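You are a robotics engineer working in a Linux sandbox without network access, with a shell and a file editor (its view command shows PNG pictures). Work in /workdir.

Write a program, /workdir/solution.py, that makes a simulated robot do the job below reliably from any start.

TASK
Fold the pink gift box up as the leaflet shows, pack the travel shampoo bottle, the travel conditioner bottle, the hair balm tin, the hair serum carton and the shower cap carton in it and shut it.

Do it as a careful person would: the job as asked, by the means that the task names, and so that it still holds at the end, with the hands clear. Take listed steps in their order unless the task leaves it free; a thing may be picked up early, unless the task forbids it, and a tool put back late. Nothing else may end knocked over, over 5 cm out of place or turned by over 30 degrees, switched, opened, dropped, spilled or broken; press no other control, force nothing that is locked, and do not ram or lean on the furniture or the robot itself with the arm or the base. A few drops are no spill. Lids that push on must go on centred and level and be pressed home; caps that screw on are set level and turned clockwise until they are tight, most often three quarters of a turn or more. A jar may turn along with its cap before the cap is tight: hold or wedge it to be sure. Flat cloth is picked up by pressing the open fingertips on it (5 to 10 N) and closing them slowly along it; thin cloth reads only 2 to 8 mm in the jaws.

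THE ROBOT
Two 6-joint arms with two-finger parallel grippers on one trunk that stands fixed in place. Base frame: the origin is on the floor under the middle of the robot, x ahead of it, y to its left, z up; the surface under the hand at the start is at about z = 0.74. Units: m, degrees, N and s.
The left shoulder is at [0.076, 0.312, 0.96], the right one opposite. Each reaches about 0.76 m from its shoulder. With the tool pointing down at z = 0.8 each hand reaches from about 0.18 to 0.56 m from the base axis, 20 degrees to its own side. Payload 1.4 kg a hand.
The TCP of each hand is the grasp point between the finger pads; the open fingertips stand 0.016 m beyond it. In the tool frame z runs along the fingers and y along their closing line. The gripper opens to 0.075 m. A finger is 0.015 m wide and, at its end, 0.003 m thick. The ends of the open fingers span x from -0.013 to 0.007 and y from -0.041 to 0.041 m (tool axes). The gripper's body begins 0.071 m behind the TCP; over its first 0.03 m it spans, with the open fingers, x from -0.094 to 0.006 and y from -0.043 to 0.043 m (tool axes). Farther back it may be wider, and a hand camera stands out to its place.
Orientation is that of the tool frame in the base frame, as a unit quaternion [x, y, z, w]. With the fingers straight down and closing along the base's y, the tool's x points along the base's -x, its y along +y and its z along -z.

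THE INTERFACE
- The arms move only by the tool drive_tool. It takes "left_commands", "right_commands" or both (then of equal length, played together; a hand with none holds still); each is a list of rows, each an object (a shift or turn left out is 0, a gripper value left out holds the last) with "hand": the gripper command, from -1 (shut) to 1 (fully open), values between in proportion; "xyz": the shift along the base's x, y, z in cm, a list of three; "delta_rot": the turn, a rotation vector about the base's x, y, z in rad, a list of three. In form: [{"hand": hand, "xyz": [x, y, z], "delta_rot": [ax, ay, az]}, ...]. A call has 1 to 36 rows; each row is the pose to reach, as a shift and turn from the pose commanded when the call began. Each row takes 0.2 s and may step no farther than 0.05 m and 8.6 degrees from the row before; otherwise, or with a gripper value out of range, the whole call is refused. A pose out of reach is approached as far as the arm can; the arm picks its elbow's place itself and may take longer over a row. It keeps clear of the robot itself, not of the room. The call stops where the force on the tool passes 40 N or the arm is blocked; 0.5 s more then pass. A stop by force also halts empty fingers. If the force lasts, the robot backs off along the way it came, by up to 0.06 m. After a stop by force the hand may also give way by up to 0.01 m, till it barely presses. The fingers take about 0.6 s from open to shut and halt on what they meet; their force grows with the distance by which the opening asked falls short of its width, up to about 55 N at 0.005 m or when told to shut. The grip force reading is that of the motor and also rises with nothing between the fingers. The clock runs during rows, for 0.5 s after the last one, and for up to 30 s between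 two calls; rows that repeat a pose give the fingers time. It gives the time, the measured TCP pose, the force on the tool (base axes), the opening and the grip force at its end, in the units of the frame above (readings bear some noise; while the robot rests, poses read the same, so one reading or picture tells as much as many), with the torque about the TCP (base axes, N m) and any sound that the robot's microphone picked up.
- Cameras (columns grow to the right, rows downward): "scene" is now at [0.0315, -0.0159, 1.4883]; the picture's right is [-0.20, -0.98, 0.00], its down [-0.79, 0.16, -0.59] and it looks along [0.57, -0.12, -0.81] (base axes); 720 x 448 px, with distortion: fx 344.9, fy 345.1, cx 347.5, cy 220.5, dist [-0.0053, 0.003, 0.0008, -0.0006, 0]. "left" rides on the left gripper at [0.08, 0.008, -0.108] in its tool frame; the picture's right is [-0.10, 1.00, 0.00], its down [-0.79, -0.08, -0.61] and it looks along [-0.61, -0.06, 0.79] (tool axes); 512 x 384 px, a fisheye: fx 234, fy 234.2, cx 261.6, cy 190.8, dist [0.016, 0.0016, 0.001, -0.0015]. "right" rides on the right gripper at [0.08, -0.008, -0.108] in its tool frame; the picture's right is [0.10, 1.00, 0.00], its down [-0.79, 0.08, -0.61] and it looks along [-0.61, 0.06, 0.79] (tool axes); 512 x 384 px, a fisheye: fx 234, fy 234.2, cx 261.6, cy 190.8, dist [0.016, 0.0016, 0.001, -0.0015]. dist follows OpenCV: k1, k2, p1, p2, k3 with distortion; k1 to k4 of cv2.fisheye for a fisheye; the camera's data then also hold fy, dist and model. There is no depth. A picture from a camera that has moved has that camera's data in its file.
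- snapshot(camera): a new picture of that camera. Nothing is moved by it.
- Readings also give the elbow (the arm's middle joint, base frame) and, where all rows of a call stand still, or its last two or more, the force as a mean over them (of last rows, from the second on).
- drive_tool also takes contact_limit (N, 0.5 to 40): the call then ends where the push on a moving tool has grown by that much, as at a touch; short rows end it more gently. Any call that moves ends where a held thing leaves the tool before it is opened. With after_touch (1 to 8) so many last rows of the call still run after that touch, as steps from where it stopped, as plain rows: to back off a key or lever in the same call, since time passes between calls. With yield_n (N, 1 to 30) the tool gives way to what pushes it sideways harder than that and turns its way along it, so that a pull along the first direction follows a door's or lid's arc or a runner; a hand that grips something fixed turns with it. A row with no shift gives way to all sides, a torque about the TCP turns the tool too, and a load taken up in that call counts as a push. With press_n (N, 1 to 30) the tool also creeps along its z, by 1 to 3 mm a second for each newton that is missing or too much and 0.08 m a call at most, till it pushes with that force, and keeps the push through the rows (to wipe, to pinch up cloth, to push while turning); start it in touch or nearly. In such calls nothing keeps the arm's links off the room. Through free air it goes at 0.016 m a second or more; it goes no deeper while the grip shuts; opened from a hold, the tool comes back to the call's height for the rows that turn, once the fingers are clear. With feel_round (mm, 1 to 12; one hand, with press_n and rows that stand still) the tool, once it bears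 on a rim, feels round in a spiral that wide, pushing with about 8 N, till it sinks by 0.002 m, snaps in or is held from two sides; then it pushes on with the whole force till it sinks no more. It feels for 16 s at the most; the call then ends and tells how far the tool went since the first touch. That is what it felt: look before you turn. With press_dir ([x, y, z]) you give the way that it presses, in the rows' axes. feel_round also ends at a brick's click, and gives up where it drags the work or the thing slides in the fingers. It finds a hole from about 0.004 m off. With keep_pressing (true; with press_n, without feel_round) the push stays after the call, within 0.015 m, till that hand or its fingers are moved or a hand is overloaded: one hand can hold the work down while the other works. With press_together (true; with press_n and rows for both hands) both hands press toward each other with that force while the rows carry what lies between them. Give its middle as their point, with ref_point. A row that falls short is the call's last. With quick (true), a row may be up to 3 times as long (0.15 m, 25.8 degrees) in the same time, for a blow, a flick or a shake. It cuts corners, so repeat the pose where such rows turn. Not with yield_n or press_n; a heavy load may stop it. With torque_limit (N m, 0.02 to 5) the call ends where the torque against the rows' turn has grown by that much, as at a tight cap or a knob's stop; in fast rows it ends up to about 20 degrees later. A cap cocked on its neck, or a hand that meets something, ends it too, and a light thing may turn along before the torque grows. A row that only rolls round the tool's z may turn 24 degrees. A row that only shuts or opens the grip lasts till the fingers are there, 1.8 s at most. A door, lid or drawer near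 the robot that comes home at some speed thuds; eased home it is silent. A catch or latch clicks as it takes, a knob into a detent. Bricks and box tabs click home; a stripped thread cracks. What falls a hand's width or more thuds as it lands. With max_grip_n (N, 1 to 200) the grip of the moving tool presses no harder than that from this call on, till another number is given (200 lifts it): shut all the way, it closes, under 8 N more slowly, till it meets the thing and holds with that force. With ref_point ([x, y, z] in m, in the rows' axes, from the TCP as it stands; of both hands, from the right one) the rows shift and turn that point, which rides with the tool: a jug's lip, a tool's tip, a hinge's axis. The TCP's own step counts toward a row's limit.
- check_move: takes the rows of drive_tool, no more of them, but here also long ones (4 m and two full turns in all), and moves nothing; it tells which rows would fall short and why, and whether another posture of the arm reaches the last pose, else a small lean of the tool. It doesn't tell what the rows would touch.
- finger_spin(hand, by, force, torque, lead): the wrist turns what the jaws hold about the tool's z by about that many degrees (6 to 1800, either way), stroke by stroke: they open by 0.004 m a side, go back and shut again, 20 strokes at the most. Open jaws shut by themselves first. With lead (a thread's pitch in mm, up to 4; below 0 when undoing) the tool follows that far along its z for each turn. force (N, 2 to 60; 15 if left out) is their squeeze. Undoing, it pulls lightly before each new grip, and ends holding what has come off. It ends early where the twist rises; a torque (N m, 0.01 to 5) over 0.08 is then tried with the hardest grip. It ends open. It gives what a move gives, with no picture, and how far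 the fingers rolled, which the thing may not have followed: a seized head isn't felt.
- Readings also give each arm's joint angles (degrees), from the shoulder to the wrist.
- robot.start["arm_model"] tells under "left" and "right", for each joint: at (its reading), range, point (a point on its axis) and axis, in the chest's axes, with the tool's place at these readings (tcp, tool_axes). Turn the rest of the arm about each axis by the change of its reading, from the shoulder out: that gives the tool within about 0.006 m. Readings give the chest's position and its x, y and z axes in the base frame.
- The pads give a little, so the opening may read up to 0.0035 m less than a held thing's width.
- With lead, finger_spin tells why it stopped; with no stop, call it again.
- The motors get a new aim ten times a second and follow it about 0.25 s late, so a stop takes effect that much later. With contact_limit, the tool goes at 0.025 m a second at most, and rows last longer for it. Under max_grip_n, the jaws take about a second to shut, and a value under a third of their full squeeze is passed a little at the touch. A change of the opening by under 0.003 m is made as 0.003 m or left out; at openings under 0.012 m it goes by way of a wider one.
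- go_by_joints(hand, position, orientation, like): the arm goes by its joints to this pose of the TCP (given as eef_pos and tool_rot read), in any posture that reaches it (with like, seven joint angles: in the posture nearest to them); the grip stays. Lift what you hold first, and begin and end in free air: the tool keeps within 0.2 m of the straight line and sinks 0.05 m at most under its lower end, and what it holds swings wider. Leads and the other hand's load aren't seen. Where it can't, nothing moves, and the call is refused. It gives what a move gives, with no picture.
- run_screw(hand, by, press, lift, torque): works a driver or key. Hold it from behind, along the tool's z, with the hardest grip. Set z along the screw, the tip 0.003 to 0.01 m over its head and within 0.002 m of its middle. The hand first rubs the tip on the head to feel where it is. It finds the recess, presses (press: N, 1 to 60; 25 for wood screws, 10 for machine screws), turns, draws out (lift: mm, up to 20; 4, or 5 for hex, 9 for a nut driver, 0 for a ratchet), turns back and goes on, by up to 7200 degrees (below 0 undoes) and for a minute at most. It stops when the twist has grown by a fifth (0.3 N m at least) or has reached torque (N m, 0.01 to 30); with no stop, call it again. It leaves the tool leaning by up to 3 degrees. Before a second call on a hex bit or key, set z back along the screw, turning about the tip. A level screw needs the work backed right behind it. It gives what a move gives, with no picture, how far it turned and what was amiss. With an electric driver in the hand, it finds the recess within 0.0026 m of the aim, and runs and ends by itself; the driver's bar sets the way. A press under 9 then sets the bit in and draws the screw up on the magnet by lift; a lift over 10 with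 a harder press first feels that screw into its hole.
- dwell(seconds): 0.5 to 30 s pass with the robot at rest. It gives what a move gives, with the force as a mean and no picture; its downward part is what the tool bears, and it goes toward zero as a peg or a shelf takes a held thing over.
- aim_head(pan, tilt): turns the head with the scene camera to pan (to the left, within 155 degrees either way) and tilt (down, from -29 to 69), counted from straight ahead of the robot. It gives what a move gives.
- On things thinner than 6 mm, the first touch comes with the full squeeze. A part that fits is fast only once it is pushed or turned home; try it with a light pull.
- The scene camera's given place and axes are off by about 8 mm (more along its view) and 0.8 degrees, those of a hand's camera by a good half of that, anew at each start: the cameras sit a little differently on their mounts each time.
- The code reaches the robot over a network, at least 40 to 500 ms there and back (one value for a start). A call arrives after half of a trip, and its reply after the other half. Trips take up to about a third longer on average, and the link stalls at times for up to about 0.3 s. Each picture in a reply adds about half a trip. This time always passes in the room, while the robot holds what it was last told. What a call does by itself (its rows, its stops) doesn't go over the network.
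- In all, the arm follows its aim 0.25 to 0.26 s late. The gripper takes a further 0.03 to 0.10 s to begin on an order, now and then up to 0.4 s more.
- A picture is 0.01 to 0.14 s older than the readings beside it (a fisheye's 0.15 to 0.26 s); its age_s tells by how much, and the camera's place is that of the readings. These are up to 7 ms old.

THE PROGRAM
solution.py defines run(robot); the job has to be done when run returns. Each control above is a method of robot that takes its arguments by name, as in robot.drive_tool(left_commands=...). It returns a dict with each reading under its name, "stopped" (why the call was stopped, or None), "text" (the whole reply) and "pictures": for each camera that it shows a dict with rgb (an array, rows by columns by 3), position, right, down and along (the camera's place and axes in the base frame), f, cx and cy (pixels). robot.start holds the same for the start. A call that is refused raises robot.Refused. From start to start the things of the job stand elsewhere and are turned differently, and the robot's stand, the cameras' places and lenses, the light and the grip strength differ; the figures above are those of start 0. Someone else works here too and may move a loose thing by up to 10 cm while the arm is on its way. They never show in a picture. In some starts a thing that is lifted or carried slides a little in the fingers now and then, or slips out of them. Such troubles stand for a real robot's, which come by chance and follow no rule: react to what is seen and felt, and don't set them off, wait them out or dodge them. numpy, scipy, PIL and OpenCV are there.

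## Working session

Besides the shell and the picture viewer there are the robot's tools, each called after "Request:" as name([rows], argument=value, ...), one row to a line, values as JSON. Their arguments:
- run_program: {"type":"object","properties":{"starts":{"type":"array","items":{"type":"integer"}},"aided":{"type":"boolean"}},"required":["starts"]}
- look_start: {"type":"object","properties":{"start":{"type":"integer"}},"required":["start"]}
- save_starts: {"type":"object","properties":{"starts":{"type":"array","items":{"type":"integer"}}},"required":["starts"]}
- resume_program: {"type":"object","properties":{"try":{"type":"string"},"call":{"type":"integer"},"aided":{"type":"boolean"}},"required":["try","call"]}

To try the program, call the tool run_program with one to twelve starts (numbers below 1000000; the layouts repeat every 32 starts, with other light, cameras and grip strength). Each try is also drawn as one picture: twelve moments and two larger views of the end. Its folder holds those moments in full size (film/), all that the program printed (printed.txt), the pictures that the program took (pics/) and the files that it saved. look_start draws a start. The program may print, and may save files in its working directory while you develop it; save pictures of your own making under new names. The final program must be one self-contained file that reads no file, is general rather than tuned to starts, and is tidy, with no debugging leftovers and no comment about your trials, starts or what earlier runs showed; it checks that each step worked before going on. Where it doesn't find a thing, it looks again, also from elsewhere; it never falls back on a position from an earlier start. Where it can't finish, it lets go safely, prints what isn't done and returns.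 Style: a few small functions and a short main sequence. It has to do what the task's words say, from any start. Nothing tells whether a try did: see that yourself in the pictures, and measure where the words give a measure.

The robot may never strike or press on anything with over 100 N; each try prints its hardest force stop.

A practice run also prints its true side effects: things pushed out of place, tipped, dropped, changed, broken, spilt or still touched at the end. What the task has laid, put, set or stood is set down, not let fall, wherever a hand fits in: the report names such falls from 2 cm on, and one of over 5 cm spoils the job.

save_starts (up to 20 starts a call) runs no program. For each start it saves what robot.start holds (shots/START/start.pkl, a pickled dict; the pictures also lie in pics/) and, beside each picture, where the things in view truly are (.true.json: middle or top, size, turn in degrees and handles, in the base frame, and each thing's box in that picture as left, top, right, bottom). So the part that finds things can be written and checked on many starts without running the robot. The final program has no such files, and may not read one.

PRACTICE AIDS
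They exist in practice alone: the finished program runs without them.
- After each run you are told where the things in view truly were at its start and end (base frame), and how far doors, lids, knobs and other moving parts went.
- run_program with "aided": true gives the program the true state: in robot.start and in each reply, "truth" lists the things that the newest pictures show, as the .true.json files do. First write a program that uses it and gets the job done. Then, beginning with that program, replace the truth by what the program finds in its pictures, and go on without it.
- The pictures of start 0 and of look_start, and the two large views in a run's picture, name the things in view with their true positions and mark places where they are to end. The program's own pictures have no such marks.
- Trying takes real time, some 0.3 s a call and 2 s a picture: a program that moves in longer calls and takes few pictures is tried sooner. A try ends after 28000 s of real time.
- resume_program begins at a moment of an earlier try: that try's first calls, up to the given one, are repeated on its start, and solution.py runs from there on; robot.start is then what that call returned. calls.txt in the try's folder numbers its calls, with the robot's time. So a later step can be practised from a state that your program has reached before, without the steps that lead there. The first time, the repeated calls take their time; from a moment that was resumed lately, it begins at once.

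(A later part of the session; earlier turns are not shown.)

Request:
run_program(starts=[58,59,60,61,62,63,64,65,66,67,68,69])

```text
start 58: the program ran to its end; ended at 820 s after 447 calls; force stops 0; side effects: none; picture: runs/081_start58/film.png
truly, at the start (base frame, m): pink gift box middle [0.485, -0.272, 0.741], turned 169.0 degrees; travel shampoo bottle middle [0.432, 0.2, 0.75], turned -108.0 degrees; pink gift box inside top [0.484, -0.274, 0.743], turned 169.0 degrees; travel conditioner bottle middle [0.348, -0.032, 0.75], turned -61.0 degrees; hair balm tin middle [0.542, 0.132, 0.75], turned -162.0 degrees; hair serum carton middle [0.602, -0.026, 0.75], turned -69.0 degrees; shower cap carton middle [0.483, 0.03, 0.749], turned -34.0 degrees; pink gift box right side middle [0.37, -0.251, 0.741], turned to 0.0 degrees (shut 90.0, open 0.0); pink gift box right front ear middle [0.392, -0.14, 0.741], turned to -0.0 degrees (shut 90.0, open 0.0); pink gift box right back ear middle [0.35, -0.359, 0.741], turned to 0.0 degrees (shut 90.0, open 0.0); pink gift box front wall middle [0.505, -0.163, 0.741], turned to -0.0 degrees (shut 90.0, open 0.0); pink gift box back wall middle [0.464, -0.382, 0.741], turned to -0.0 degrees (shut 90.0, open 0.0); pink gift box wall top middle [0.511, -0.136, 0.741], turned to -0.0 degrees (shut 90.0, open 0.0); pink gift box inner wall middle [0.516, -0.109, 0.741], turned to -0.0 degrees (shut 90.0, open 0.0); pink gift box right lid wing middle [0.339, -0.469, 0.741], turned to 0.0 degrees (shut 90.0, open 0.0); pink gift box lid middle [0.444, -0.486, 0.741], turned to 0.0 degrees (shut 90.0, open 0.0)
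truly, at the end (base frame, m): pink gift box middle [0.399, 0.006, 0.741], turned 173.0 degrees; travel shampoo bottle middle [0.427, -0.048, 0.753], turned 174.0 degrees; pink gift box inside top [0.399, 0.005, 0.743], turned 173.0 degrees; travel conditioner bottle middle [0.429, 0.001, 0.753], turned -6.0 degrees; shower cap carton middle [0.36, 0.052, 0.752], turned -7.0 degrees; red switch cap middle [0.45, -0.685, 0.747], turned -90.0 degrees; blue switch cap middle [0.42, -0.75, 0.747], turned -90.0 degrees; copper heater coil middle [0.575, -0.685, 0.774], turned -90.0 degrees; hairdryer fan motor middle [0.525, -0.765, 0.772], turned -90.0 degrees
truly, parts that move: pink gift box right side turns from 90 (shut) to 0 (open) degrees: 0 at the start, -0.1 to 142.3 on the way, 89.6 at the end; pink gift box right front ear turns from 90 (shut) to 0 (open) degrees: -0 at the start, -12.3 to 154.6 on the way, 89.6 at the end; pink gift box right back ear turns from 90 (shut) to 0 (open) degrees: 0 at the start, -12.6 to 166.6 on the way, 90.2 at the end; pink gift box front wall turns from 90 (shut) to 0 (open) degrees: -0 at the start, -0.1 to 90.7 on the way, 89.5 at the end; pink gift box back wall turns from 90 (shut) to 0 (open) degrees: -0 at the start, -0.1 to 90.5 on the way, 88.2 at the end; pink gift box wall top turns from 90 (shut) to 0 (open) degrees: -0 at the start, -0 to 96.7 on the way, 79.3 at the end; pink gift box inner wall turns from 90 (shut) to 0 (open) degrees: -0 at the start, -0 to 108.7 on the way, 99.7 at the end; pink gift box right lid wing turns from 90 (shut) to 0 (open) degrees: 0 at the start, 0 to 172 on the way, 98.9 at the end

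start 59: the program ran to its end; ended at 839 s after 430 calls; force stops 0; side effects: none; picture: runs/081_start59/film.png
truly, at the start (base frame, m): pink gift box middle [0.422, -0.27, 0.741], turned -150.0 degrees; travel shampoo bottle middle [0.492, 0.264, 0.75], turned 70.0 degrees; pink gift box inside top [0.423, -0.272, 0.743], turned -150.0 degrees; travel conditioner bottle middle [0.357, -0.009, 0.75], turned 53.0 degrees; hair balm tin middle [0.49, 0.019, 0.75], turned 101.0 degrees; hair serum carton middle [0.552, 0.101, 0.75], turned 166.0 degrees; shower cap carton middle [0.643, 0.048, 0.749], turned 0.0 degrees; pink gift box inner wall middle [0.339, -0.126, 0.741], turned to -0.0 degrees (shut 90.0, open 0.0); pink gift box wall top middle [0.353, -0.15, 0.741], turned to -0.0 degrees (shut 90.0, open 0.0); pink gift box front wall middle [0.367, -0.174, 0.741], turned to -0.0 degrees (shut 90.0, open 0.0); pink gift box right front ear middle [0.265, -0.231, 0.741], turned to -0.0 degrees (shut 90.0, open 0.0); pink gift box left front ear middle [0.467, -0.115, 0.741], turned to -0.0 degrees (shut 90.0, open 0.0); pink gift box right side middle [0.321, -0.328, 0.741], turned to 0.0 degrees (shut 90.0, open 0.0); pink gift box left side middle [0.523, -0.212, 0.741], turned to 0.0 degrees (shut 90.0, open 0.0); pink gift box back wall middle [0.477, -0.367, 0.741], turned to -0.0 degrees (shut 90.0, open 0.0); pink gift box right back ear middle [0.376, -0.424, 0.741], turned to 0.0 degrees (shut 90.0, open 0.0)
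truly, at the end (base frame, m): travel shampoo bottle middle [0.424, -0.055, 0.753], turned -2.0 degrees; pink gift box inside top [0.398, -0.003, 0.743], turned 175.0 degrees; red switch cap middle [0.45, -0.685, 0.747], turned -90.0 degrees; blue switch cap middle [0.42, -0.75, 0.747], turned -90.0 degrees; copper heater coil middle [0.575, -0.685, 0.774], turned -90.0 degrees; hairdryer fan motor middle [0.525, -0.765, 0.772], turned -90.0 degrees
truly, parts that move: pink gift box inner wall turns from 90 (shut) to 0 (open) degrees: -0 at the start, -0 to 108.6 on the way, 98 at the end; pink gift box wall top turns from 90 (shut) to 0 (open) degrees: -0 at the start, -0.2 to 96.8 on the way, 81 at the end; pink gift box front wall turns from 90 (shut) to 0 (open) degrees: -0 at the start, -0 to 90.7 on the way, 89.5 at the end; pink gift box right front ear turns from 90 (shut) to 0 (open) degrees: -0 at the start, -19.5 to 153.9 on the way, 89.6 at the end; pink gift box left front ear turns from 90 (shut) to 0 (open) degrees: -0 at the start, -14.1 to 150.2 on the way, 89.6 at the end; pink gift box right side turns from 90 (shut) to 0 (open) degrees: 0 at the start, -0.1 to 143.3 on the way, 89.5 at the end; pink gift box left side turns from 90 (shut) to 0 (open) degrees: 0 at the start, 0 to 143 on the way, 89.6 at the end; pink gift box back wall turns from 90 (shut) to 0 (open) degrees: -0 at the start, -0.1 to 90.6 on the way, 88.2 at the end

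start 60: the program ran to its end; ended at 699 s after 378 calls; force stops 0; side effects: none; picture: runs/081_start60/film.png
truly, at the start (base frame, m): pink gift box middle [0.5, -0.082, 0.741], turned 167.0 degrees; travel shampoo bottle middle [0.378, 0.189, 0.75], turned 159.0 degrees; pink gift box inside top [0.499, -0.084, 0.743], turned 167.0 degrees; travel conditioner bottle middle [0.666, 0.236, 0.75], turned -77.0 degrees; hair balm tin middle [0.547, 0.404, 0.75], turned -109.0 degrees; hair serum carton middle [0.517, 0.285, 0.75], turned -86.0 degrees; shower cap carton middle [0.4, 0.296, 0.749], turned 161.0 degrees; pink gift box right side middle [0.386, -0.057, 0.741], turned to 0.0 degrees (shut 90.0, open 0.0); pink gift box right back ear middle [0.362, -0.165, 0.741], turned to 0.0 degrees (shut 90.0, open 0.0); pink gift box right front ear middle [0.411, 0.053, 0.741], turned to -0.0 degrees (shut 90.0, open 0.0); pink gift box right lid wing middle [0.348, -0.275, 0.741], turned to 0.0 degrees (shut 90.0, open 0.0); pink gift box back wall middle [0.476, -0.191, 0.741], turned to -0.0 degrees (shut 90.0, open 0.0); pink gift box front wall middle [0.524, 0.026, 0.741], turned to -0.0 degrees (shut 90.0, open 0.0); pink gift box wall top middle [0.53, 0.053, 0.741], turned to -0.0 degrees (shut 90.0, open 0.0); pink gift box inner wall middle [0.536, 0.08, 0.741], turned to -0.0 degrees (shut 90.0, open 0.0); pink gift box lid middle [0.453, -0.295, 0.741], turned to 0.0 degrees (shut 90.0, open 0.0)
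truly, at the end (base frame, m): pink gift box middle [0.403, 0.0, 0.741], turned 176.0 degrees; pink gift box inside top [0.403, -0.002, 0.743], turned 176.0 degrees; travel conditioner bottle middle [0.434, -0.005, 0.753], turned 177.0 degrees; blue switch cap middle [0.42, -0.55, 0.747], turned -90.0 degrees; red switch cap middle [0.45, -0.485, 0.747], turned -90.0 degrees; hairdryer fan motor middle [0.525, -0.565, 0.772], turned -90.0 degrees; teal hairdryer housing middle [0.424, -0.711, 0.767], turned -86.0 degrees; copper heater coil middle [0.575, -0.485, 0.774], turned -90.0 degrees; white lint filter middle [0.625, -0.565, 0.751], turned -90.0 degrees
truly, parts that move: pink gift box right side turns from 90 (shut) to 0 (open) degrees: 0 at the start, -0.1 to 143.4 on the way, 89.6 at the end; pink gift box right back ear turns from 90 (shut) to 0 (open) degrees: 0 at the start, -19.7 to 166.5 on the way, 89.4 at the end; pink gift box right front ear turns from 90 (shut) to 0 (open) degrees: -0 at the start, -19.8 to 155.9 on the way, 89.6 at the end; pink gift box right lid wing turns from 90 (shut) to 0 (open) degrees: 0 at the start, 0 to 172 on the way, 99 at the end; pink gift box back wall turns from 90 (shut) to 0 (open) degrees: -0 at the start, -0.4 to 90.5 on the way, 87.8 at the end; pink gift box front wall turns from 90 (shut) to 0 (open) degrees: -0 at the start, -0.1 to 90.7 on the way, 89.5 at the end; pink gift box wall top turns from 90 (shut) to 0 (open) degrees: -0 at the start, -0 to 97.6 on the way, 81 at the end; pink gift box inner wall turns from 90 (shut) to 0 (open) degrees: -0 at the start, -0 to 108.5 on the way, 98 at the end

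start 61: the program ran to its end; ended at 833 s after 450 calls; force stops 0; side effects: none; picture: runs/081_start61/film.png
truly, at the start (base frame, m): pink gift box middle [0.499, -0.244, 0.741], turned 173.0 degrees; travel shampoo bottle middle [0.599, -0.024, 0.75], turned -11.0 degrees; pink gift box inside top [0.499, -0.246, 0.743], turned 173.0 degrees; travel conditioner bottle middle [0.455, 0.058, 0.75], turned -16.0 degrees; hair balm tin middle [0.538, 0.215, 0.75], turned 12.0 degrees; hair serum carton middle [0.584, 0.105, 0.75], turned -79.0 degrees; shower cap carton middle [0.737, 0.053, 0.749], turned 101.0 degrees; pink gift box right side middle [0.383, -0.23, 0.741], turned to 0.0 degrees (shut 90.0, open 0.0); pink gift box right front ear middle [0.398, -0.118, 0.741], turned to -0.0 degrees (shut 90.0, open 0.0); pink gift box right back ear middle [0.37, -0.34, 0.741], turned to 0.0 degrees (shut 90.0, open 0.0); pink gift box front wall middle [0.513, -0.134, 0.741], turned to -0.0 degrees (shut 90.0, open 0.0); pink gift box wall top middle [0.516, -0.106, 0.741], turned to -0.0 degrees (shut 90.0, open 0.0); pink gift box inner wall middle [0.519, -0.079, 0.741], turned to -0.0 degrees (shut 90.0, open 0.0); pink gift box back wall middle [0.485, -0.355, 0.741], turned to -0.0 degrees (shut 90.0, open 0.0); pink gift box right lid wing middle [0.366, -0.45, 0.741], turned to 0.0 degrees (shut 90.0, open 0.0); pink gift box left side middle [0.614, -0.259, 0.741], turned to 0.0 degrees (shut 90.0, open 0.0)
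truly, at the end (base frame, m): pink gift box middle [0.408, 0.011, 0.741], turned 177.0 degrees; pink gift box inside top [0.408, 0.009, 0.743], turned 177.0 degrees; travel conditioner bottle middle [0.437, 0.006, 0.753], turned -3.0 degrees; hair balm tin middle [0.357, -0.017, 0.753], turned -26.0 degrees; hair serum carton middle [0.441, 0.054, 0.753], turned -3.0 degrees; shower cap carton middle [0.367, 0.051, 0.752], turned 176.0 degrees; red switch cap middle [0.5, -0.685, 0.747], turned -90.0 degrees; copper heater coil middle [0.625, -0.685, 0.774], turned -90.0 degrees
truly, parts that move: pink gift box right side turns from 90 (shut) to 0 (open) degrees: 0 at the start, -0.2 to 141.7 on the way, 89.9 at the end; pink gift box right front ear turns from 90 (shut) to 0 (open) degrees: -0 at the start, -14.9 to 159.3 on the way, 89.6 at the end; pink gift box right back ear turns from 90 (shut) to 0 (open) degrees: 0 at the start, -14.9 to 166.5 on the way, 89.5 at the end; pink gift box front wall turns from 90 (shut) to 0 (open) degrees: -0 at the start, -0.1 to 90.8 on the way, 89.5 at the end; pink gift box wall top turns from 90 (shut) to 0 (open) degrees: -0 at the start, -0 to 97.2 on the way, 79 at the end; pink gift box inner wall turns from 90 (shut) to 0 (open) degrees: -0 at the start, -0 to 108.4 on the way, 100 at the end; pink gift box back wall turns from 90 (shut) to 0 (open) degrees: -0 at the start, -0.1 to 90.5 on the way, 88.3 at the end; pink gift box right lid wing turns from 90 (shut) to 0 (open) degrees: 0 at the start, 0 to 172 on the way, 98.5 at the end

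start 62: the program ran to its end; ended at 851 s after 465 calls; force stops 0; side effects: none; picture: runs/081_start62/film.png
truly, at the start (base frame, m): pink gift box middle [0.509, -0.245, 0.741], turned 167.0 degrees; travel shampoo bottle middle [0.486, 0.077, 0.75], turned -23.0 degrees; pink gift box inside top [0.508, -0.246, 0.743], turned 167.0 degrees; travel conditioner bottle middle [0.436, 0.183, 0.75], turned 180.0 degrees; hair balm tin middle [0.398, -0.007, 0.75], turned -110.0 degrees; hair serum carton middle [0.699, 0.097, 0.75], turned -103.0 degrees; shower cap carton middle [0.615, 0.07, 0.749], turned 36.0 degrees; pink gift box right side middle [0.396, -0.218, 0.741], turned to 0.0 degrees (shut 90.0, open 0.0); pink gift box right front ear middle [0.421, -0.109, 0.741], turned to -0.0 degrees (shut 90.0, open 0.0); pink gift box right back ear middle [0.371, -0.326, 0.741], turned to 0.0 degrees (shut 90.0, open 0.0); pink gift box front wall middle [0.534, -0.136, 0.741], turned to -0.0 degrees (shut 90.0, open 0.0); pink gift box wall top middle [0.54, -0.109, 0.741], turned to -0.0 degrees (shut 90.0, open 0.0); pink gift box back wall middle [0.484, -0.353, 0.741], turned to -0.0 degrees (shut 90.0, open 0.0); pink gift box inner wall middle [0.547, -0.083, 0.741], turned to -0.0 degrees (shut 90.0, open 0.0); pink gift box right lid wing middle [0.356, -0.435, 0.741], turned to 0.0 degrees (shut 90.0, open 0.0); pink gift box lid middle [0.46, -0.456, 0.741], turned to 0.0 degrees (shut 90.0, open 0.0)
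truly, at the end (base frame, m): pink gift box middle [0.404, 0.009, 0.741], turned 174.0 degrees; travel shampoo bottle middle [0.43, -0.045, 0.753], turned -5.0 degrees; pink gift box inside top [0.404, 0.007, 0.743], turned 174.0 degrees; travel conditioner bottle middle [0.435, 0.003, 0.753], turned 174.0 degrees; hair serum carton middle [0.441, 0.053, 0.753], turned -6.0 degrees; red switch cap middle [0.45, -0.685, 0.747], turned -90.0 degrees; blue switch cap middle [0.42, -0.75, 0.747], turned -90.0 degrees; copper heater coil middle [0.575, -0.685, 0.774], turned -90.0 degrees; hairdryer fan motor middle [0.525, -0.765, 0.772], turned -90.0 degrees
truly, parts that move: pink gift box right side turns from 90 (shut) to 0 (open) degrees: 0 at the start, -0.1 to 144 on the way, 89.5 at the end; pink gift box right front ear turns from 90 (shut) to 0 (open) degrees: -0 at the start, -21.3 to 154.3 on the way, 89.6 at the end; pink gift box right back ear turns from 90 (shut) to 0 (open) degrees: 0 at the start, -21.3 to 165.9 on the way, 89.5 at the end; pink gift box front wall turns from 90 (shut) to 0 (open) degrees: -0 at the start, -0.1 to 90.8 on the way, 89.5 at the end; pink gift box wall top turns from 90 (shut) to 0 (open) degrees: -0 at the start, -0 to 96.8 on the way, 80.3 at the end; pink gift box back wall turns from 90 (shut) to 0 (open) degrees: -0 at the start, -0.1 to 90.5 on the way, 89.1 at the end; pink gift box inner wall turns from 90 (shut) to 0 (open) degrees: -0 at the start, -0 to 108.3 on the way, 98.8 at the end; pink gift box right lid wing turns from 90 (shut) to 0 (open) degrees: 0 at the start, -0.3 to 172 on the way, 98.3 at the end

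start 63: the program ran to its end; ended at 804 s after 435 calls; force stops 0; side effects: none; picture: runs/081_start63/film.png
truly, at the start (base frame, m): pink gift box middle [0.547, -0.227, 0.741], turned 164.0 degrees; travel shampoo bottle middle [0.465, 0.012, 0.75], turned 82.0 degrees; pink gift box inside top [0.547, -0.228, 0.743], turned 164.0 degrees; travel conditioner bottle middle [0.367, 0.033, 0.75], turned 42.0 degrees; hair balm tin middle [0.438, 0.159, 0.75], turned -141.0 degrees; hair serum carton middle [0.629, 0.002, 0.75], turned -70.0 degrees; shower cap carton middle [0.534, 0.229, 0.749], turned 139.0 degrees; pink gift box right side middle [0.436, -0.194, 0.741], turned to 0.0 degrees (shut 90.0, open 0.0); pink gift box right back ear middle [0.405, -0.3, 0.741], turned to 0.0 degrees (shut 90.0, open 0.0); pink gift box right front ear middle [0.467, -0.086, 0.741], turned to -0.0 degrees (shut 90.0, open 0.0); pink gift box back wall middle [0.516, -0.334, 0.741], turned to -0.0 degrees (shut 90.0, open 0.0); pink gift box right lid wing middle [0.383, -0.409, 0.741], turned to 0.0 degrees (shut 90.0, open 0.0); pink gift box front wall middle [0.578, -0.12, 0.741], turned to -0.0 degrees (shut 90.0, open 0.0); pink gift box wall top middle [0.586, -0.093, 0.741], turned to -0.0 degrees (shut 90.0, open 0.0); pink gift box inner wall middle [0.594, -0.067, 0.741], turned to -0.0 degrees (shut 90.0, open 0.0); pink gift box lid middle [0.486, -0.435, 0.741], turned to 0.0 degrees (shut 90.0, open 0.0)
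truly, at the end (base frame, m): pink gift box middle [0.393, -0.006, 0.741], turned 174.0 degrees; travel shampoo bottle middle [0.422, -0.06, 0.753], turned 175.0 degrees; pink gift box inside top [0.392, -0.008, 0.743], turned 174.0 degrees; travel conditioner bottle middle [0.421, -0.011, 0.753], turned -5.0 degrees; hair balm tin middle [0.342, -0.031, 0.753], turned -72.0 degrees; shower cap carton middle [0.353, 0.042, 0.752], turned 174.0 degrees; red switch cap middle [0.5, -0.635, 0.747], turned -90.0 degrees; blue switch cap middle [0.47, -0.7, 0.747], turned -90.0 degrees; hairdryer fan motor middle [0.575, -0.715, 0.772], turned -90.0 degrees; copper heater coil middle [0.625, -0.635, 0.774], turned -90.0 degrees
truly, parts that move: pink gift box right side turns from 90 (shut) to 0 (open) degrees: 0 at the start, -0.2 to 141.6 on the way, 90 at the end; pink gift box right back ear turns from 90 (shut) to 0 (open) degrees: 0 at the start, -11.6 to 170.2 on the way, 91.8 at the end; pink gift box right front ear turns from 90 (shut) to 0 (open) degrees: -0 at the start, -11.4 to 156.8 on the way, 89.6 at the end; pink gift box back wall turns from 90 (shut) to 0 (open) degrees: -0 at the start, -0.1 to 90.6 on the way, 87.9 at the end; pink gift box right lid wing turns from 90 (shut) to 0 (open) degrees: 0 at the start, 0 to 172 on the way, 99.1 at the end; pink gift box front wall turns from 90 (shut) to 0 (open) degrees: -0 at the start, -0.1 to 90.8 on the way, 89.5 at the end; pink gift box wall top turns from 90 (shut) to 0 (open) degrees: -0 at the start, -0 to 98.2 on the way, 79.1 at the end; pink gift box inner wall turns from 90 (shut) to 0 (open) degrees: -0 at the start, -0 to 109.8 on the way, 99.9 at the end

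start 64: the program ran to its end; ended at 850 s after 406 calls; force stops 0; side effects: none; picture: runs/081_start64/film.png
truly, at the start (base frame, m): pink gift box middle [0.461, -0.174, 0.741], turned 164.0 degrees; travel shampoo bottle middle [0.52, 0.21, 0.75], turned -56.0 degrees; pink gift box inside top [0.461, -0.176, 0.743], turned 164.0 degrees; travel conditioner bottle middle [0.324, 0.156, 0.75], turned 165.0 degrees; hair balm tin middle [0.475, 0.343, 0.75], turned 72.0 degrees; hair serum carton middle [0.641, 0.108, 0.75], turned 29.0 degrees; shower cap carton middle [0.51, 0.11, 0.749], turned -103.0 degrees; pink gift box right side middle [0.35, -0.141, 0.741], turned to 0.0 degrees (shut 90.0, open 0.0); pink gift box right front ear middle [0.381, -0.034, 0.741], turned to -0.0 degrees (shut 90.0, open 0.0); pink gift box right back ear middle [0.319, -0.248, 0.741], turned to 0.0 degrees (shut 90.0, open 0.0); pink gift box front wall middle [0.492, -0.067, 0.741], turned to -0.0 degrees (shut 90.0, open 0.0); pink gift box wall top middle [0.5, -0.04, 0.741], turned to -0.0 degrees (shut 90.0, open 0.0); pink gift box back wall middle [0.43, -0.281, 0.741], turned to -0.0 degrees (shut 90.0, open 0.0); pink gift box inner wall middle [0.508, -0.014, 0.741], turned to 0.0 degrees (shut 90.0, open 0.0); pink gift box right lid wing middle [0.298, -0.356, 0.741], turned to 0.0 degrees (shut 90.0, open 0.0); pink gift box left side middle [0.573, -0.207, 0.741], turned to 0.0 degrees (shut 90.0, open 0.0)
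truly, at the end (base frame, m): pink gift box middle [0.391, 0.009, 0.741], turned 175.0 degrees; travel shampoo bottle middle [0.417, -0.043, 0.753], turned -3.0 degrees; pink gift box inside top [0.391, 0.007, 0.743], turned 175.0 degrees; travel conditioner bottle middle [0.422, 0.004, 0.753], turned 176.0 degrees; hair balm tin middle [0.342, -0.016, 0.753], turned 72.0 degrees; shower cap carton middle [0.349, 0.053, 0.752], turned -5.0 degrees; red switch cap middle [0.45, -0.585, 0.747], turned -90.0 degrees; blue switch cap middle [0.42, -0.65, 0.747], turned -90.0 degrees; hairdryer fan motor middle [0.525, -0.665, 0.772], turned -90.0 degrees; copper heater coil middle [0.575, -0.585, 0.774], turned -90.0 degrees; teal hairdryer housing middle [0.424, -0.811, 0.767], turned -86.0 degrees
truly, parts that move: pink gift box right side turns from 90 (shut) to 0 (open) degrees: 0 at the start, -0.1 to 142.6 on the way, 89.9 at the end; pink gift box right front ear turns from 90 (shut) to 0 (open) degrees: -0 at the start, -13.4 to 155.6 on the way, 89.6 at the end; pink gift box right back ear turns from 90 (shut) to 0 (open) degrees: 0 at the start, -13.6 to 169.3 on the way, 89.7 at the end; pink gift box front wall turns from 90 (shut) to 0 (open) degrees: -0 at the start, -0.1 to 90.7 on the way, 89.5 at the end; pink gift box wall top turns from 90 (shut) to 0 (open) degrees: -0 at the start, -0.6 to 97.2 on the way, 79.4 at the end; pink gift box back wall turns from 90 (shut) to 0 (open) degrees: -0 at the start, -0.1 to 90.6 on the way, 87.6 at the end; pink gift box inner wall turns from 90 (shut) to 0 (open) degrees: 0 at the start, 0 to 108.2 on the way, 99.6 at the end; pink gift box right lid wing turns from 90 (shut) to 0 (open) degrees: 0 at the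 start, 0 to 172 on the way, 99.6 at the end

start 65: the program ran to its end; ended at 874 s after 421 calls; force stops 0; side effects: none; picture: runs/081_start65/film.png
truly, at the start (base frame, m): pink gift box middle [0.458, -0.279, 0.741], turned 165.0 degrees; travel shampoo bottle middle [0.366, 0.044, 0.75], turned 57.0 degrees; pink gift box inside top [0.458, -0.281, 0.743], turned 165.0 degrees; travel conditioner bottle middle [0.658, 0.142, 0.75], turned 110.0 degrees; hair balm tin middle [0.549, 0.246, 0.75], turned -28.0 degrees; hair serum carton middle [0.619, -0.045, 0.75], turned 175.0 degrees; shower cap carton middle [0.524, 0.043, 0.749], turned 123.0 degrees; pink gift box right side middle [0.346, -0.25, 0.741], turned to 0.0 degrees (shut 90.0, open 0.0); pink gift box right front ear middle [0.375, -0.141, 0.741], turned to -0.0 degrees (shut 90.0, open 0.0); pink gift box front wall middle [0.487, -0.172, 0.741], turned to -0.0 degrees (shut 90.0, open 0.0); pink gift box right back ear middle [0.318, -0.357, 0.741], turned to 0.0 degrees (shut 90.0, open 0.0); pink gift box wall top middle [0.494, -0.145, 0.741], turned to -0.0 degrees (shut 90.0, open 0.0); pink gift box back wall middle [0.43, -0.387, 0.741], turned to -0.0 degrees (shut 90.0, open 0.0); pink gift box inner wall middle [0.501, -0.118, 0.741], turned to -0.0 degrees (shut 90.0, open 0.0); pink gift box left side middle [0.571, -0.309, 0.741], turned to 0.0 degrees (shut 90.0, open 0.0); pink gift box left front ear middle [0.599, -0.2, 0.741], turned to -0.0 degrees (shut 90.0, open 0.0)
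truly, at the end (base frame, m): pink gift box middle [0.397, 0.019, 0.741], turned 174.0 degrees; travel shampoo bottle middle [0.422, -0.034, 0.753], turned 174.0 degrees; pink gift box inside top [0.397, 0.017, 0.743], turned 174.0 degrees; travel conditioner bottle middle [0.426, 0.013, 0.753], turned 175.0 degrees; hair balm tin middle [0.347, -0.006, 0.753], turned 19.0 degrees; red switch cap middle [0.5, -0.685, 0.747], turned -90.0 degrees
truly, parts that move: pink gift box right side turns from 90 (shut) to 0 (open) degrees: 0 at the start, -0.1 to 142 on the way, 90 at the end; pink gift box right front ear turns from 90 (shut) to 0 (open) degrees: -0 at the start, -12.2 to 155.3 on the way, 89.6 at the end; pink gift box front wall turns from 90 (shut) to 0 (open) degrees: -0 at the start, -0.1 to 90.8 on the way, 89.5 at the end; pink gift box right back ear turns from 90 (shut) to 0 (open) degrees: 0 at the start, -12.4 to 169.3 on the way, 89.5 at the end; pink gift box wall top turns from 90 (shut) to 0 (open) degrees: -0 at the start, -0 to 98.4 on the way, 78.6 at the end; pink gift box back wall turns from 90 (shut) to 0 (open) degrees: -0 at the start, -0.1 to 90.5 on the way, 87.6 at the end; pink gift box inner wall turns from 90 (shut) to 0 (open) degrees: -0 at the start, -0 to 108.6 on the way, 100.4 at the end; pink gift box left side turns from 90 (shut) to 0 (open) degrees: 0 at the start, 0 to 140.2 on the way, 89.6 at the end

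start 66: the program ran to its end; ended at 869 s after 444 calls; force stops 0; side effects: none; picture: runs/081_start66/film.png
truly, at the start (base frame, m): pink gift box middle [0.405, -0.216, 0.741], turned -142.0 degrees; travel shampoo bottle middle [0.409, 0.049, 0.75], turned -15.0 degrees; pink gift box inside top [0.406, -0.217, 0.743], turned -142.0 degrees; travel conditioner bottle middle [0.402, 0.155, 0.75], turned -165.0 degrees; hair balm tin middle [0.522, 0.046, 0.75], turned 54.0 degrees; hair serum carton middle [0.623, -0.026, 0.75], turned 170.0 degrees; shower cap carton middle [0.55, 0.176, 0.749], turned 145.0 degrees; pink gift box front wall middle [0.336, -0.128, 0.741], turned to -0.0 degrees (shut 90.0, open 0.0); pink gift box wall top middle [0.319, -0.106, 0.741], turned to -0.0 degrees (shut 90.0, open 0.0); pink gift box right front ear middle [0.244, -0.199, 0.741], turned to -0.0 degrees (shut 90.0, open 0.0); pink gift box right side middle [0.313, -0.287, 0.741], turned to 0.0 degrees (shut 90.0, open 0.0); pink gift box inner wall middle [0.302, -0.084, 0.741], turned to 0.0 degrees (shut 90.0, open 0.0); pink gift box left front ear middle [0.427, -0.055, 0.741], turned to -0.0 degrees (shut 90.0, open 0.0); pink gift box left side middle [0.496, -0.144, 0.741], turned to 0.0 degrees (shut 90.0, open 0.0); pink gift box back wall middle [0.473, -0.303, 0.741], turned to -0.0 degrees (shut 90.0, open 0.0); pink gift box right back ear middle [0.382, -0.374, 0.741], turned to 0.0 degrees (shut 90.0, open 0.0)
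truly, at the end (base frame, m): pink gift box middle [0.389, 0.006, 0.741], turned 175.0 degrees; travel shampoo bottle middle [0.414, -0.047, 0.753], turned -5.0 degrees; pink gift box inside top [0.389, 0.005, 0.743], turned 175.0 degrees; travel conditioner bottle middle [0.418, 0.0, 0.753], turned 175.0 degrees; hair balm tin middle [0.338, -0.02, 0.753], turned -9.0 degrees; hair serum carton middle [0.426, 0.048, 0.753], turned 175.0 degrees; shower cap carton middle [0.35, 0.049, 0.752], turned 175.0 degrees; red switch cap middle [0.45, -0.685, 0.747], turned -90.0 degrees; blue switch cap middle [0.42, -0.75, 0.747], turned -90.0 degrees; copper heater coil middle [0.575, -0.685, 0.774], turned -90.0 degrees; hairdryer fan motor middle [0.525, -0.765, 0.772], turned -90.0 degrees
truly, parts that move: pink gift box front wall turns from 90 (shut) to 0 (open) degrees: -0 at the start, -0.1 to 90.8 on the way, 89.5 at the end; pink gift box wall top turns from 90 (shut) to 0 (open) degrees: -0 at the start, -0.2 to 96.9 on the way, 80.1 at the end; pink gift box right front ear turns from 90 (shut) to 0 (open) degrees: -0 at the start, -17.9 to 154.7 on the way, 89.6 at the end; pink gift box right side turns from 90 (shut) to 0 (open) degrees: 0 at the start, -0.1 to 142.7 on the way, 89.6 at the end; pink gift box inner wall turns from 90 (shut) to 0 (open) degrees: 0 at the start, 0 to 108.9 on the way, 98.9 at the end; pink gift box left front ear turns from 90 (shut) to 0 (open) degrees: -0 at the start, -9.3 to 151.9 on the way, 89.6 at the end; pink gift box left side turns from 90 (shut) to 0 (open) degrees: 0 at the start, 0 to 140.7 on the way, 89.6 at the end; pink gift box back wall turns from 90 (shut) to 0 (open) degrees: -0 at the start, -0.1 to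 90.5 on the way, 87.8 at the end

start 67: the program ran to its end; ended at 834 s after 433 calls; force stops 1, the hardest at 40 N; side effects: none; picture: runs/081_start67/film.png
truly, at the start (base frame, m): pink gift box middle [0.466, -0.191, 0.741], turned -169.0 degrees; travel shampoo bottle middle [0.433, 0.159, 0.75], turned -39.0 degrees; pink gift box inside top [0.467, -0.192, 0.743], turned -169.0 degrees; travel conditioner bottle middle [0.256, 0.093, 0.75], turned -95.0 degrees; hair balm tin middle [0.319, 0.217, 0.75], turned -7.0 degrees; hair serum carton middle [0.606, 0.055, 0.75], turned -70.0 degrees; shower cap carton middle [0.56, 0.261, 0.749], turned 174.0 degrees; pink gift box right front ear middle [0.331, -0.103, 0.741], turned to -0.0 degrees (shut 90.0, open 0.0); pink gift box right side middle [0.352, -0.213, 0.741], turned to 0.0 degrees (shut 90.0, open 0.0); pink gift box front wall middle [0.445, -0.082, 0.741], turned to -0.0 degrees (shut 90.0, open 0.0); pink gift box wall top middle [0.439, -0.054, 0.741], turned to -0.0 degrees (shut 90.0, open 0.0); pink gift box inner wall middle [0.434, -0.027, 0.741], turned to -0.0 degrees (shut 90.0, open 0.0); pink gift box right back ear middle [0.374, -0.322, 0.741], turned to 0.0 degrees (shut 90.0, open 0.0); pink gift box back wall middle [0.488, -0.3, 0.741], turned to -0.0 degrees (shut 90.0, open 0.0); pink gift box left front ear middle [0.558, -0.058, 0.741], turned to -0.0 degrees (shut 90.0, open 0.0); pink gift box left side middle [0.58, -0.168, 0.741], turned to 0.0 degrees (shut 90.0, open 0.0)
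truly, at the end (base frame, m): pink gift box middle [0.409, 0.01, 0.741], turned 176.0 degrees; travel shampoo bottle middle [0.435, -0.043, 0.753], turned -4.0 degrees; pink gift box inside top [0.409, 0.008, 0.743], turned 176.0 degrees; travel conditioner bottle middle [0.439, 0.005, 0.753], turned -4.0 degrees; hair serum carton middle [0.445, 0.053, 0.753], turned -4.0 degrees; shower cap carton middle [0.366, 0.048, 0.752], turned 175.0 degrees; red switch cap middle [0.45, -0.585, 0.747], turned -90.0 degrees; blue switch cap middle [0.42, -0.65, 0.747], turned -90.0 degrees; hairdryer fan motor middle [0.525, -0.665, 0.772], turned -90.0 degrees; copper heater coil middle [0.575, -0.585, 0.774], turned -90.0 degrees; teal hairdryer housing middle [0.424, -0.811, 0.767], turned -86.0 degrees
truly, parts that move: pink gift box right front ear turns from 90 (shut) to 0 (open) degrees: -0 at the start, -19.1 to 153.9 on the way, 89.6 at the end; pink gift box right side turns from 90 (shut) to 0 (open) degrees: 0 at the start, -0.1 to 143.2 on the way, 89.6 at the end; pink gift box front wall turns from 90 (shut) to 0 (open) degrees: -0 at the start, -0 to 90.7 on the way, 89.5 at the end; pink gift box wall top turns from 90 (shut) to 0 (open) degrees: -0 at the start, -0.2 to 97.1 on the way, 80.2 at the end; pink gift box inner wall turns from 90 (shut) to 0 (open) degrees: -0 at the start, -0 to 108 on the way, 98.9 at the end; pink gift box right back ear turns from 90 (shut) to 0 (open) degrees: 0 at the start, -19.1 to 167.7 on the way, 90.6 at the end; pink gift box back wall turns from 90 (shut) to 0 (open) degrees: -0 at the start, -0.1 to 90.5 on the way, 88.8 at the end; pink gift box left front ear turns from 90 (shut) to 0 (open) degrees: -0 at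 the start, -9.2 to 154.7 on the way, 89.6 at the end

start 68: the program ran to its end; ended at 807 s after 437 calls; force stops 0; side effects: none; picture: runs/081_start68/film.png
truly, at the start (base frame, m): pink gift box middle [0.412, -0.222, 0.741], turned 160.0 degrees; travel shampoo bottle middle [0.323, 0.179, 0.75], turned -129.0 degrees; pink gift box inside top [0.412, -0.223, 0.743], turned 160.0 degrees; travel conditioner bottle middle [0.485, 0.041, 0.75], turned -62.0 degrees; hair balm tin middle [0.426, 0.2, 0.75], turned 29.0 degrees; hair serum carton middle [0.587, 0.077, 0.75], turned -118.0 degrees; shower cap carton middle [0.589, 0.204, 0.749], turned -88.0 degrees; pink gift box right side middle [0.303, -0.181, 0.741], turned to 0.0 degrees (shut 90.0, open 0.0); pink gift box right front ear middle [0.343, -0.076, 0.741], turned to -0.0 degrees (shut 90.0, open 0.0); pink gift box right back ear middle [0.265, -0.285, 0.741], turned to 0.0 degrees (shut 90.0, open 0.0); pink gift box front wall middle [0.451, -0.117, 0.741], turned to -0.0 degrees (shut 90.0, open 0.0); pink gift box wall top middle [0.461, -0.091, 0.741], turned to -0.0 degrees (shut 90.0, open 0.0); pink gift box inner wall middle [0.47, -0.065, 0.741], turned to 0.0 degrees (shut 90.0, open 0.0); pink gift box back wall middle [0.373, -0.326, 0.741], turned to -0.0 degrees (shut 90.0, open 0.0); pink gift box left side middle [0.521, -0.262, 0.741], turned to 0.0 degrees (shut 90.0, open 0.0); pink gift box right lid wing middle [0.236, -0.391, 0.741], turned to 0.0 degrees (shut 90.0, open 0.0)
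truly, at the end (base frame, m): pink gift box middle [0.399, -0.016, 0.741], turned 171.0 degrees; pink gift box inside top [0.399, -0.017, 0.743], turned 171.0 degrees; shower cap carton middle [0.36, 0.032, 0.752], turned 171.0 degrees; red switch cap middle [0.45, -0.635, 0.747], turned -90.0 degrees; blue switch cap middle [0.42, -0.7, 0.747], turned -90.0 degrees; hairdryer fan motor middle [0.525, -0.715, 0.772], turned -90.0 degrees; copper heater coil middle [0.575, -0.635, 0.774], turned -90.0 degrees; teal hairdryer housing middle [0.424, -0.861, 0.767], turned -86.0 degrees
truly, parts that move: pink gift box right side turns from 90 (shut) to 0 (open) degrees: 0 at the start, -0.1 to 143.5 on the way, 89.6 at the end; pink gift box right front ear turns from 90 (shut) to 0 (open) degrees: -0 at the start, -20.1 to 156.4 on the way, 89.6 at the end; pink gift box right back ear turns from 90 (shut) to 0 (open) degrees: 0 at the start, -20 to 166.6 on the way, 89.4 at the end; pink gift box front wall turns from 90 (shut) to 0 (open) degrees: -0 at the start, -0 to 90.9 on the way, 89.5 at the end; pink gift box wall top turns from 90 (shut) to 0 (open) degrees: -0 at the start, -0.2 to 97.9 on the way, 79.8 at the end; pink gift box inner wall turns from 90 (shut) to 0 (open) degrees: 0 at the start, 0 to 107.3 on the way, 99.2 at the end; pink gift box back wall turns from 90 (shut) to 0 (open) degrees: -0 at the start, -2 to 90.5 on the way, 87.7 at the end; pink gift box left side turns from 90 (shut) to 0 (open) degrees: 0 at the start, 0 to 140.6 on the way, 89.6 at the end

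start 69: the program ran to its end; ended at 881 s after 467 calls; force stops 0; side effects: none; picture: runs/081_start69/film.png
truly, at the start (base frame, m): pink gift box middle [0.428, -0.12, 0.741], turned 155.0 degrees; travel shampoo bottle middle [0.525, 0.15, 0.75], turned 101.0 degrees; pink gift box inside top [0.427, -0.121, 0.743], turned 155.0 degrees; travel conditioner bottle middle [0.281, 0.181, 0.75], turned 168.0 degrees; hair balm tin middle [0.596, 0.313, 0.75], turned -132.0 degrees; hair serum carton middle [0.614, 0.111, 0.75], turned 29.0 degrees; shower cap carton middle [0.422, 0.267, 0.749], turned -170.0 degrees; pink gift box right side middle [0.323, -0.07, 0.741], turned to 0.0 degrees (shut 90.0, open 0.0); pink gift box right front ear middle [0.371, 0.032, 0.741], turned to -0.0 degrees (shut 90.0, open 0.0); pink gift box right back ear middle [0.275, -0.17, 0.741], turned to 0.0 degrees (shut 90.0, open 0.0); pink gift box front wall middle [0.475, -0.019, 0.741], turned to -0.0 degrees (shut 90.0, open 0.0); pink gift box back wall middle [0.38, -0.22, 0.741], turned to -0.0 degrees (shut 90.0, open 0.0); pink gift box wall top middle [0.487, 0.006, 0.741], turned to -0.0 degrees (shut 90.0, open 0.0); pink gift box inner wall middle [0.499, 0.031, 0.741], turned to -0.0 degrees (shut 90.0, open 0.0); pink gift box right lid wing middle [0.237, -0.273, 0.741], turned to 0.0 degrees (shut 90.0, open 0.0); pink gift box lid middle [0.334, -0.316, 0.741], turned to 0.0 degrees (shut 90.0, open 0.0)
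truly, at the end (base frame, m): pink gift box middle [0.383, -0.002, 0.741], turned 174.0 degrees; pink gift box inside top [0.383, -0.004, 0.743], turned 174.0 degrees; hair balm tin middle [0.33, -0.026, 0.753], turned 175.0 degrees; blue switch cap middle [0.42, -0.6, 0.747], turned -90.0 degrees; red switch cap middle [0.45, -0.535, 0.747], turned -90.0 degrees; hairdryer fan motor middle [0.525, -0.615, 0.772], turned -90.0 degrees; teal hairdryer housing middle [0.424, -0.761, 0.767], turned -86.0 degrees; copper heater coil middle [0.575, -0.535, 0.774], turned -90.0 degrees
truly, parts that move: pink gift box right side turns from 90 (shut) to 0 (open) degrees: 0 at the start, -0.1 to 143.1 on the way, 89.5 at the end; pink gift box right front ear turns from 90 (shut) to 0 (open) degrees: -0 at the start, -18.9 to 155.3 on the way, 89.6 at the end; pink gift box right back ear turns from 90 (shut) to 0 (open) degrees: 0 at the start, -18.8 to 166.3 on the way, 89.5 at the end; pink gift box front wall turns from 90 (shut) to 0 (open) degrees: -0 at the start, -0.1 to 90.8 on the way, 89.5 at the end; pink gift box back wall turns from 90 (shut) to 0 (open) degrees: -0 at the start, -0.1 to 90.5 on the way, 89 at the end; pink gift box wall top turns from 90 (shut) to 0 (open) degrees: -0 at the start, -0 to 96.9 on the way, 79.5 at the end; pink gift box inner wall turns from 90 (shut) to 0 (open) degrees: -0 at the start, -0 to 110.2 on the way, 99.5 at the end; pink gift box right lid wing turns from 90 (shut) to 0 (open) degrees: 0 at the start, 0 to 172 on the way, 99.2 at the end
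```

```bash
cd /workdir && cmp solution.py old/final_081.py && wc -l solution.py && for s in $(seq 58 69); do echo "== $s"; ls runs/081_start$s | tr '\n' ' '; echo; wc -c runs/081_start$s/printed.txt; done
```

```text
1750 solution.py
== 58
calls.txt film film.png pics printed.txt solution.py 
0 runs/081_start58/printed.txt
== 59
calls.txt film film.png pics printed.txt solution.py 
0 runs/081_start59/printed.txt
== 60
calls.txt film film.png pics printed.txt solution.py 
0 runs/081_start60/printed.txt
== 61
calls.txt film film.png pics printed.txt solution.py 
0 runs/081_start61/printed.txt
== 62
calls.txt film film.png pics printed.txt solution.py 
0 runs/081_start62/printed.txt
== 63
calls.txt film film.png pics printed.txt solution.py 
0 runs/081_start63/printed.txt
== 64
calls.txt film film.png pics printed.txt solution.py 
0 runs/081_start64/printed.txt
== 65
calls.txt film film.png pics printed.txt solution.py 
0 runs/081_start65/printed.txt
== 66
calls.txt film film.png pics printed.txt solution.py 
0 runs/081_start66/printed.txt
== 67
calls.txt film film.png pics printed.txt solution.py 
0 runs/081_start67/printed.txt
== 68
calls.txt film film.png pics printed.txt solution.py 
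0 runs/081_start68/printed.txt
== 69
calls.txt film film.png pics printed.txt solution.py 
0 runs/081_start69/printed.txt
```

```bash
cd /workdir && cat tmp/lib.py | head -80; ls runs/081_start58/film; ls runs/081_start58/pics | head -100; head -30 runs/081_start58/calls.txt
```

```text
import sys,time,json,pickle,glob,os; sys.path.insert(0,'/workdir')
exec(''.join(open(f).read() for f in sorted(glob.glob('/workdir/src/[a-f]_*.py'))))
from PIL import Image
np.set_printoptions(precision=1,suppress=True,linewidth=200)
def shot(s):
    d=pickle.load(open(f'shots/{s}/start.pkl','rb')); T={}
    for c in ['scene','right','left']:
        for t in json.load(open(f'shots/{s}/pics/000_{c}.true.json'))['things']: T[t['name']]=t
    return d,T
def kinds(v):
    im=np.zeros((*v.light.shape,3),np.uint8)
    for k,c in (('table',(150,130,60)),('white',(255,255,255)),('pink',(255,130,170)),('purple',(130,0,200)),('blue',(0,80,255)),('green',(0,200,0)),('orange',(255,120,0))): im[v.kind[k]]=c
    return im
def crop(v,shape,size=240,im=None,pad=8,dots=True,label=''):
    f,u,o,e=outline(v,shape); c=(u.min(0)+u.max(0))/2; r=np.ptp(u,axis=0).max()/2+pad; k=size/2/r
    A=V((k,0,size/2-k*c[0]),(0,k,size/2-k*c[1])); out=cv2.warpAffine(v.lens['rgb'] if im is None else im,A,(size,size),flags=cv2.INTER_CUBIC if im is None else cv2.INTER_NEAREST)
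    if dots:
        for p in (u[e]-c)*k+size/2: cv2.circle(out,tuple(int(x) for x in p),1,(0,255,255),-1)
    if label: cv2.putText(out,label,(3,12),0,.4,(255,255,0))
    return out
def tile(ims,n):
    ims=ims+[ims[0]*0]*(-len(ims)%n); Image.fromarray(np.vstack([np.hstack(ims[i:i+n]) for i in range(0,len(ims),n)])).save('tmp/a.png')
def item_shape(item, pose, floor=TABLE):
    return [(rim([(x, y, .01) for x, y in corners], .004) @ Rz(pose[2]).T + V(*pose[:2], floor), .01 * Z) for corners in [item.body]]
def load(f):
    d=json.load(open(f.replace('.png','.json'))); d['rgb']=np.array(Image.open(f).convert('RGB')); return d
def recs(run):
    with open(run+'/data.pkl','rb') as f:
        try:
            while 1: yield pickle.load(f)
        except EOFError: pass
def state(run,step,k=0): return pickle.loads([r for r in recs(run) if r[0]=='state' and r[1]==step][k][3])
00_0s.png
01_77s.png
02_197s.png
03_337s.png
04_437s.png
05_532s.png
06_619s.png
07_649s.png
08_686s.png
09_722s.png
10_768s.png
11_820s.png
000_left.json
000_left.png
000_right.json
000_right.png
000_scene.json
000_scene.png
007_scene.json
007_scene.png
009_left.json
009_left.png
012_left.json
012_left.png
014_left.json
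014_left.png
017_left.json
017_left.png
019_left.json
019_left.png
022_scene.json
022_scene.png
024_right.json
024_right.png
027_right.json
027_right.png
029_right.json
029_right.png
032_right.json
032_right.png
034_scene.json
034_scene.png
035_scene.json
035_scene.png
038_left.json
038_left.png
050_scene.json
050_scene.png
053_left.json
053_left.png
065_scene.json
065_scene.png
068_left.json
068_left.png
080_scene.json
080_scene.png
083_left.json
083_left.png
090_left.json
090_left.png
097_left.json
097_left.png
100_left.json
100_left.png
110_scene.json
110_scene.png
112_scene.json
112_scene.png
117_scene.json
117_scene.png
120_scene.json
120_scene.png
125_scene.json
125_scene.png
128_scene.json
128_scene.png
130_left.json
130_left.png
132_left.json
132_left.png
135_left.json
135_left.png
137_left.json
137_left.png
139_left.json
139_left.png
142_left.json
142_left.png
144_left.json
144_left.png
146_scene.json
146_scene.png
148_right.json
148_right.png
150_right.json
150_right.png
152_right.json
152_right.png
155_right.json
155_right.png
157_right.json
157_right.png
159_right.json
159_right.png
162_right.json
162_right.png
164_right.json
164_right.png
166_right.json
166_right.png
168_scene.json
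168_scene.png
1 1.1 s aim_head
2 1.9 s go_by_joints
3 3.2 s drive_tool
4 4.0 s go_by_joints
5 6.2 s drive_tool
6 6.2 s snapshot
7 10.6 s drive_tool
8 10.6 s snapshot
9 13.7 s drive_tool
10 13.8 s snapshot
11 16.0 s drive_tool
12 16.0 s snapshot
13 19.2 s drive_tool
14 19.3 s snapshot
15 22.0 s drive_tool
16 22.1 s snapshot
17 26.8 s drive_tool
18 26.8 s snapshot
19 29.8 s drive_tool
20 29.8 s snapshot
21 33.3 s drive_tool
22 33.3 s snapshot
23 35.4 s drive_tool
24 35.5 s snapshot
25 41.3 s drive_tool
26 41.3 s snapshot
27 45.5 s drive_tool
28 45.5 s snapshot
29 46.3 s snapshot
30 52.9 s drive_tool
```

```bash
cd /workdir && python3 - <<'E'
from PIL import Image, ImageDraw
import glob
ims=[]
for s in range(58,70):
    f=sorted(glob.glob(f'runs/081_start{s}/film/*.png'))[-1]
    im=Image.open(f).convert('RGB'); 
    if s==58: print(im.size)
    im=im.resize((480,int(480*im.size[1]/im.size[0])))
    ImageDraw.Draw(im).text((4,4),f'{s} {f.split("/")[-1]}',fill=(255,255,0))
    ims.append(im)
w,h=ims[0].size
out=Image.new('RGB',(w*4,h*3))
for i,im in enumerate(ims): out.paste(im,((i%4)*w,(i//4)*h))
out.save('tmp/a.png')
E
for s in $(seq 58 69); do echo "== $s: $(wc -l < runs/081_start$s/calls.txt) calls"; grep -v -E '^[0-9]+ [0-9.]+ s [a-z_]+$' runs/081_start$s/calls.txt | cut -c1-150 | grep -v -i "contact_limit\|touch" | head; done
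```

```text
(640, 400)
== 58: 447 calls
== 59: 430 calls
== 60: 378 calls
== 61: 450 calls
== 62: 465 calls
== 63: 435 calls
== 64: 406 calls
== 65: 421 calls
== 66: 444 calls
== 67: 433 calls
== 68: 437 calls
== 69: 467 calls
```

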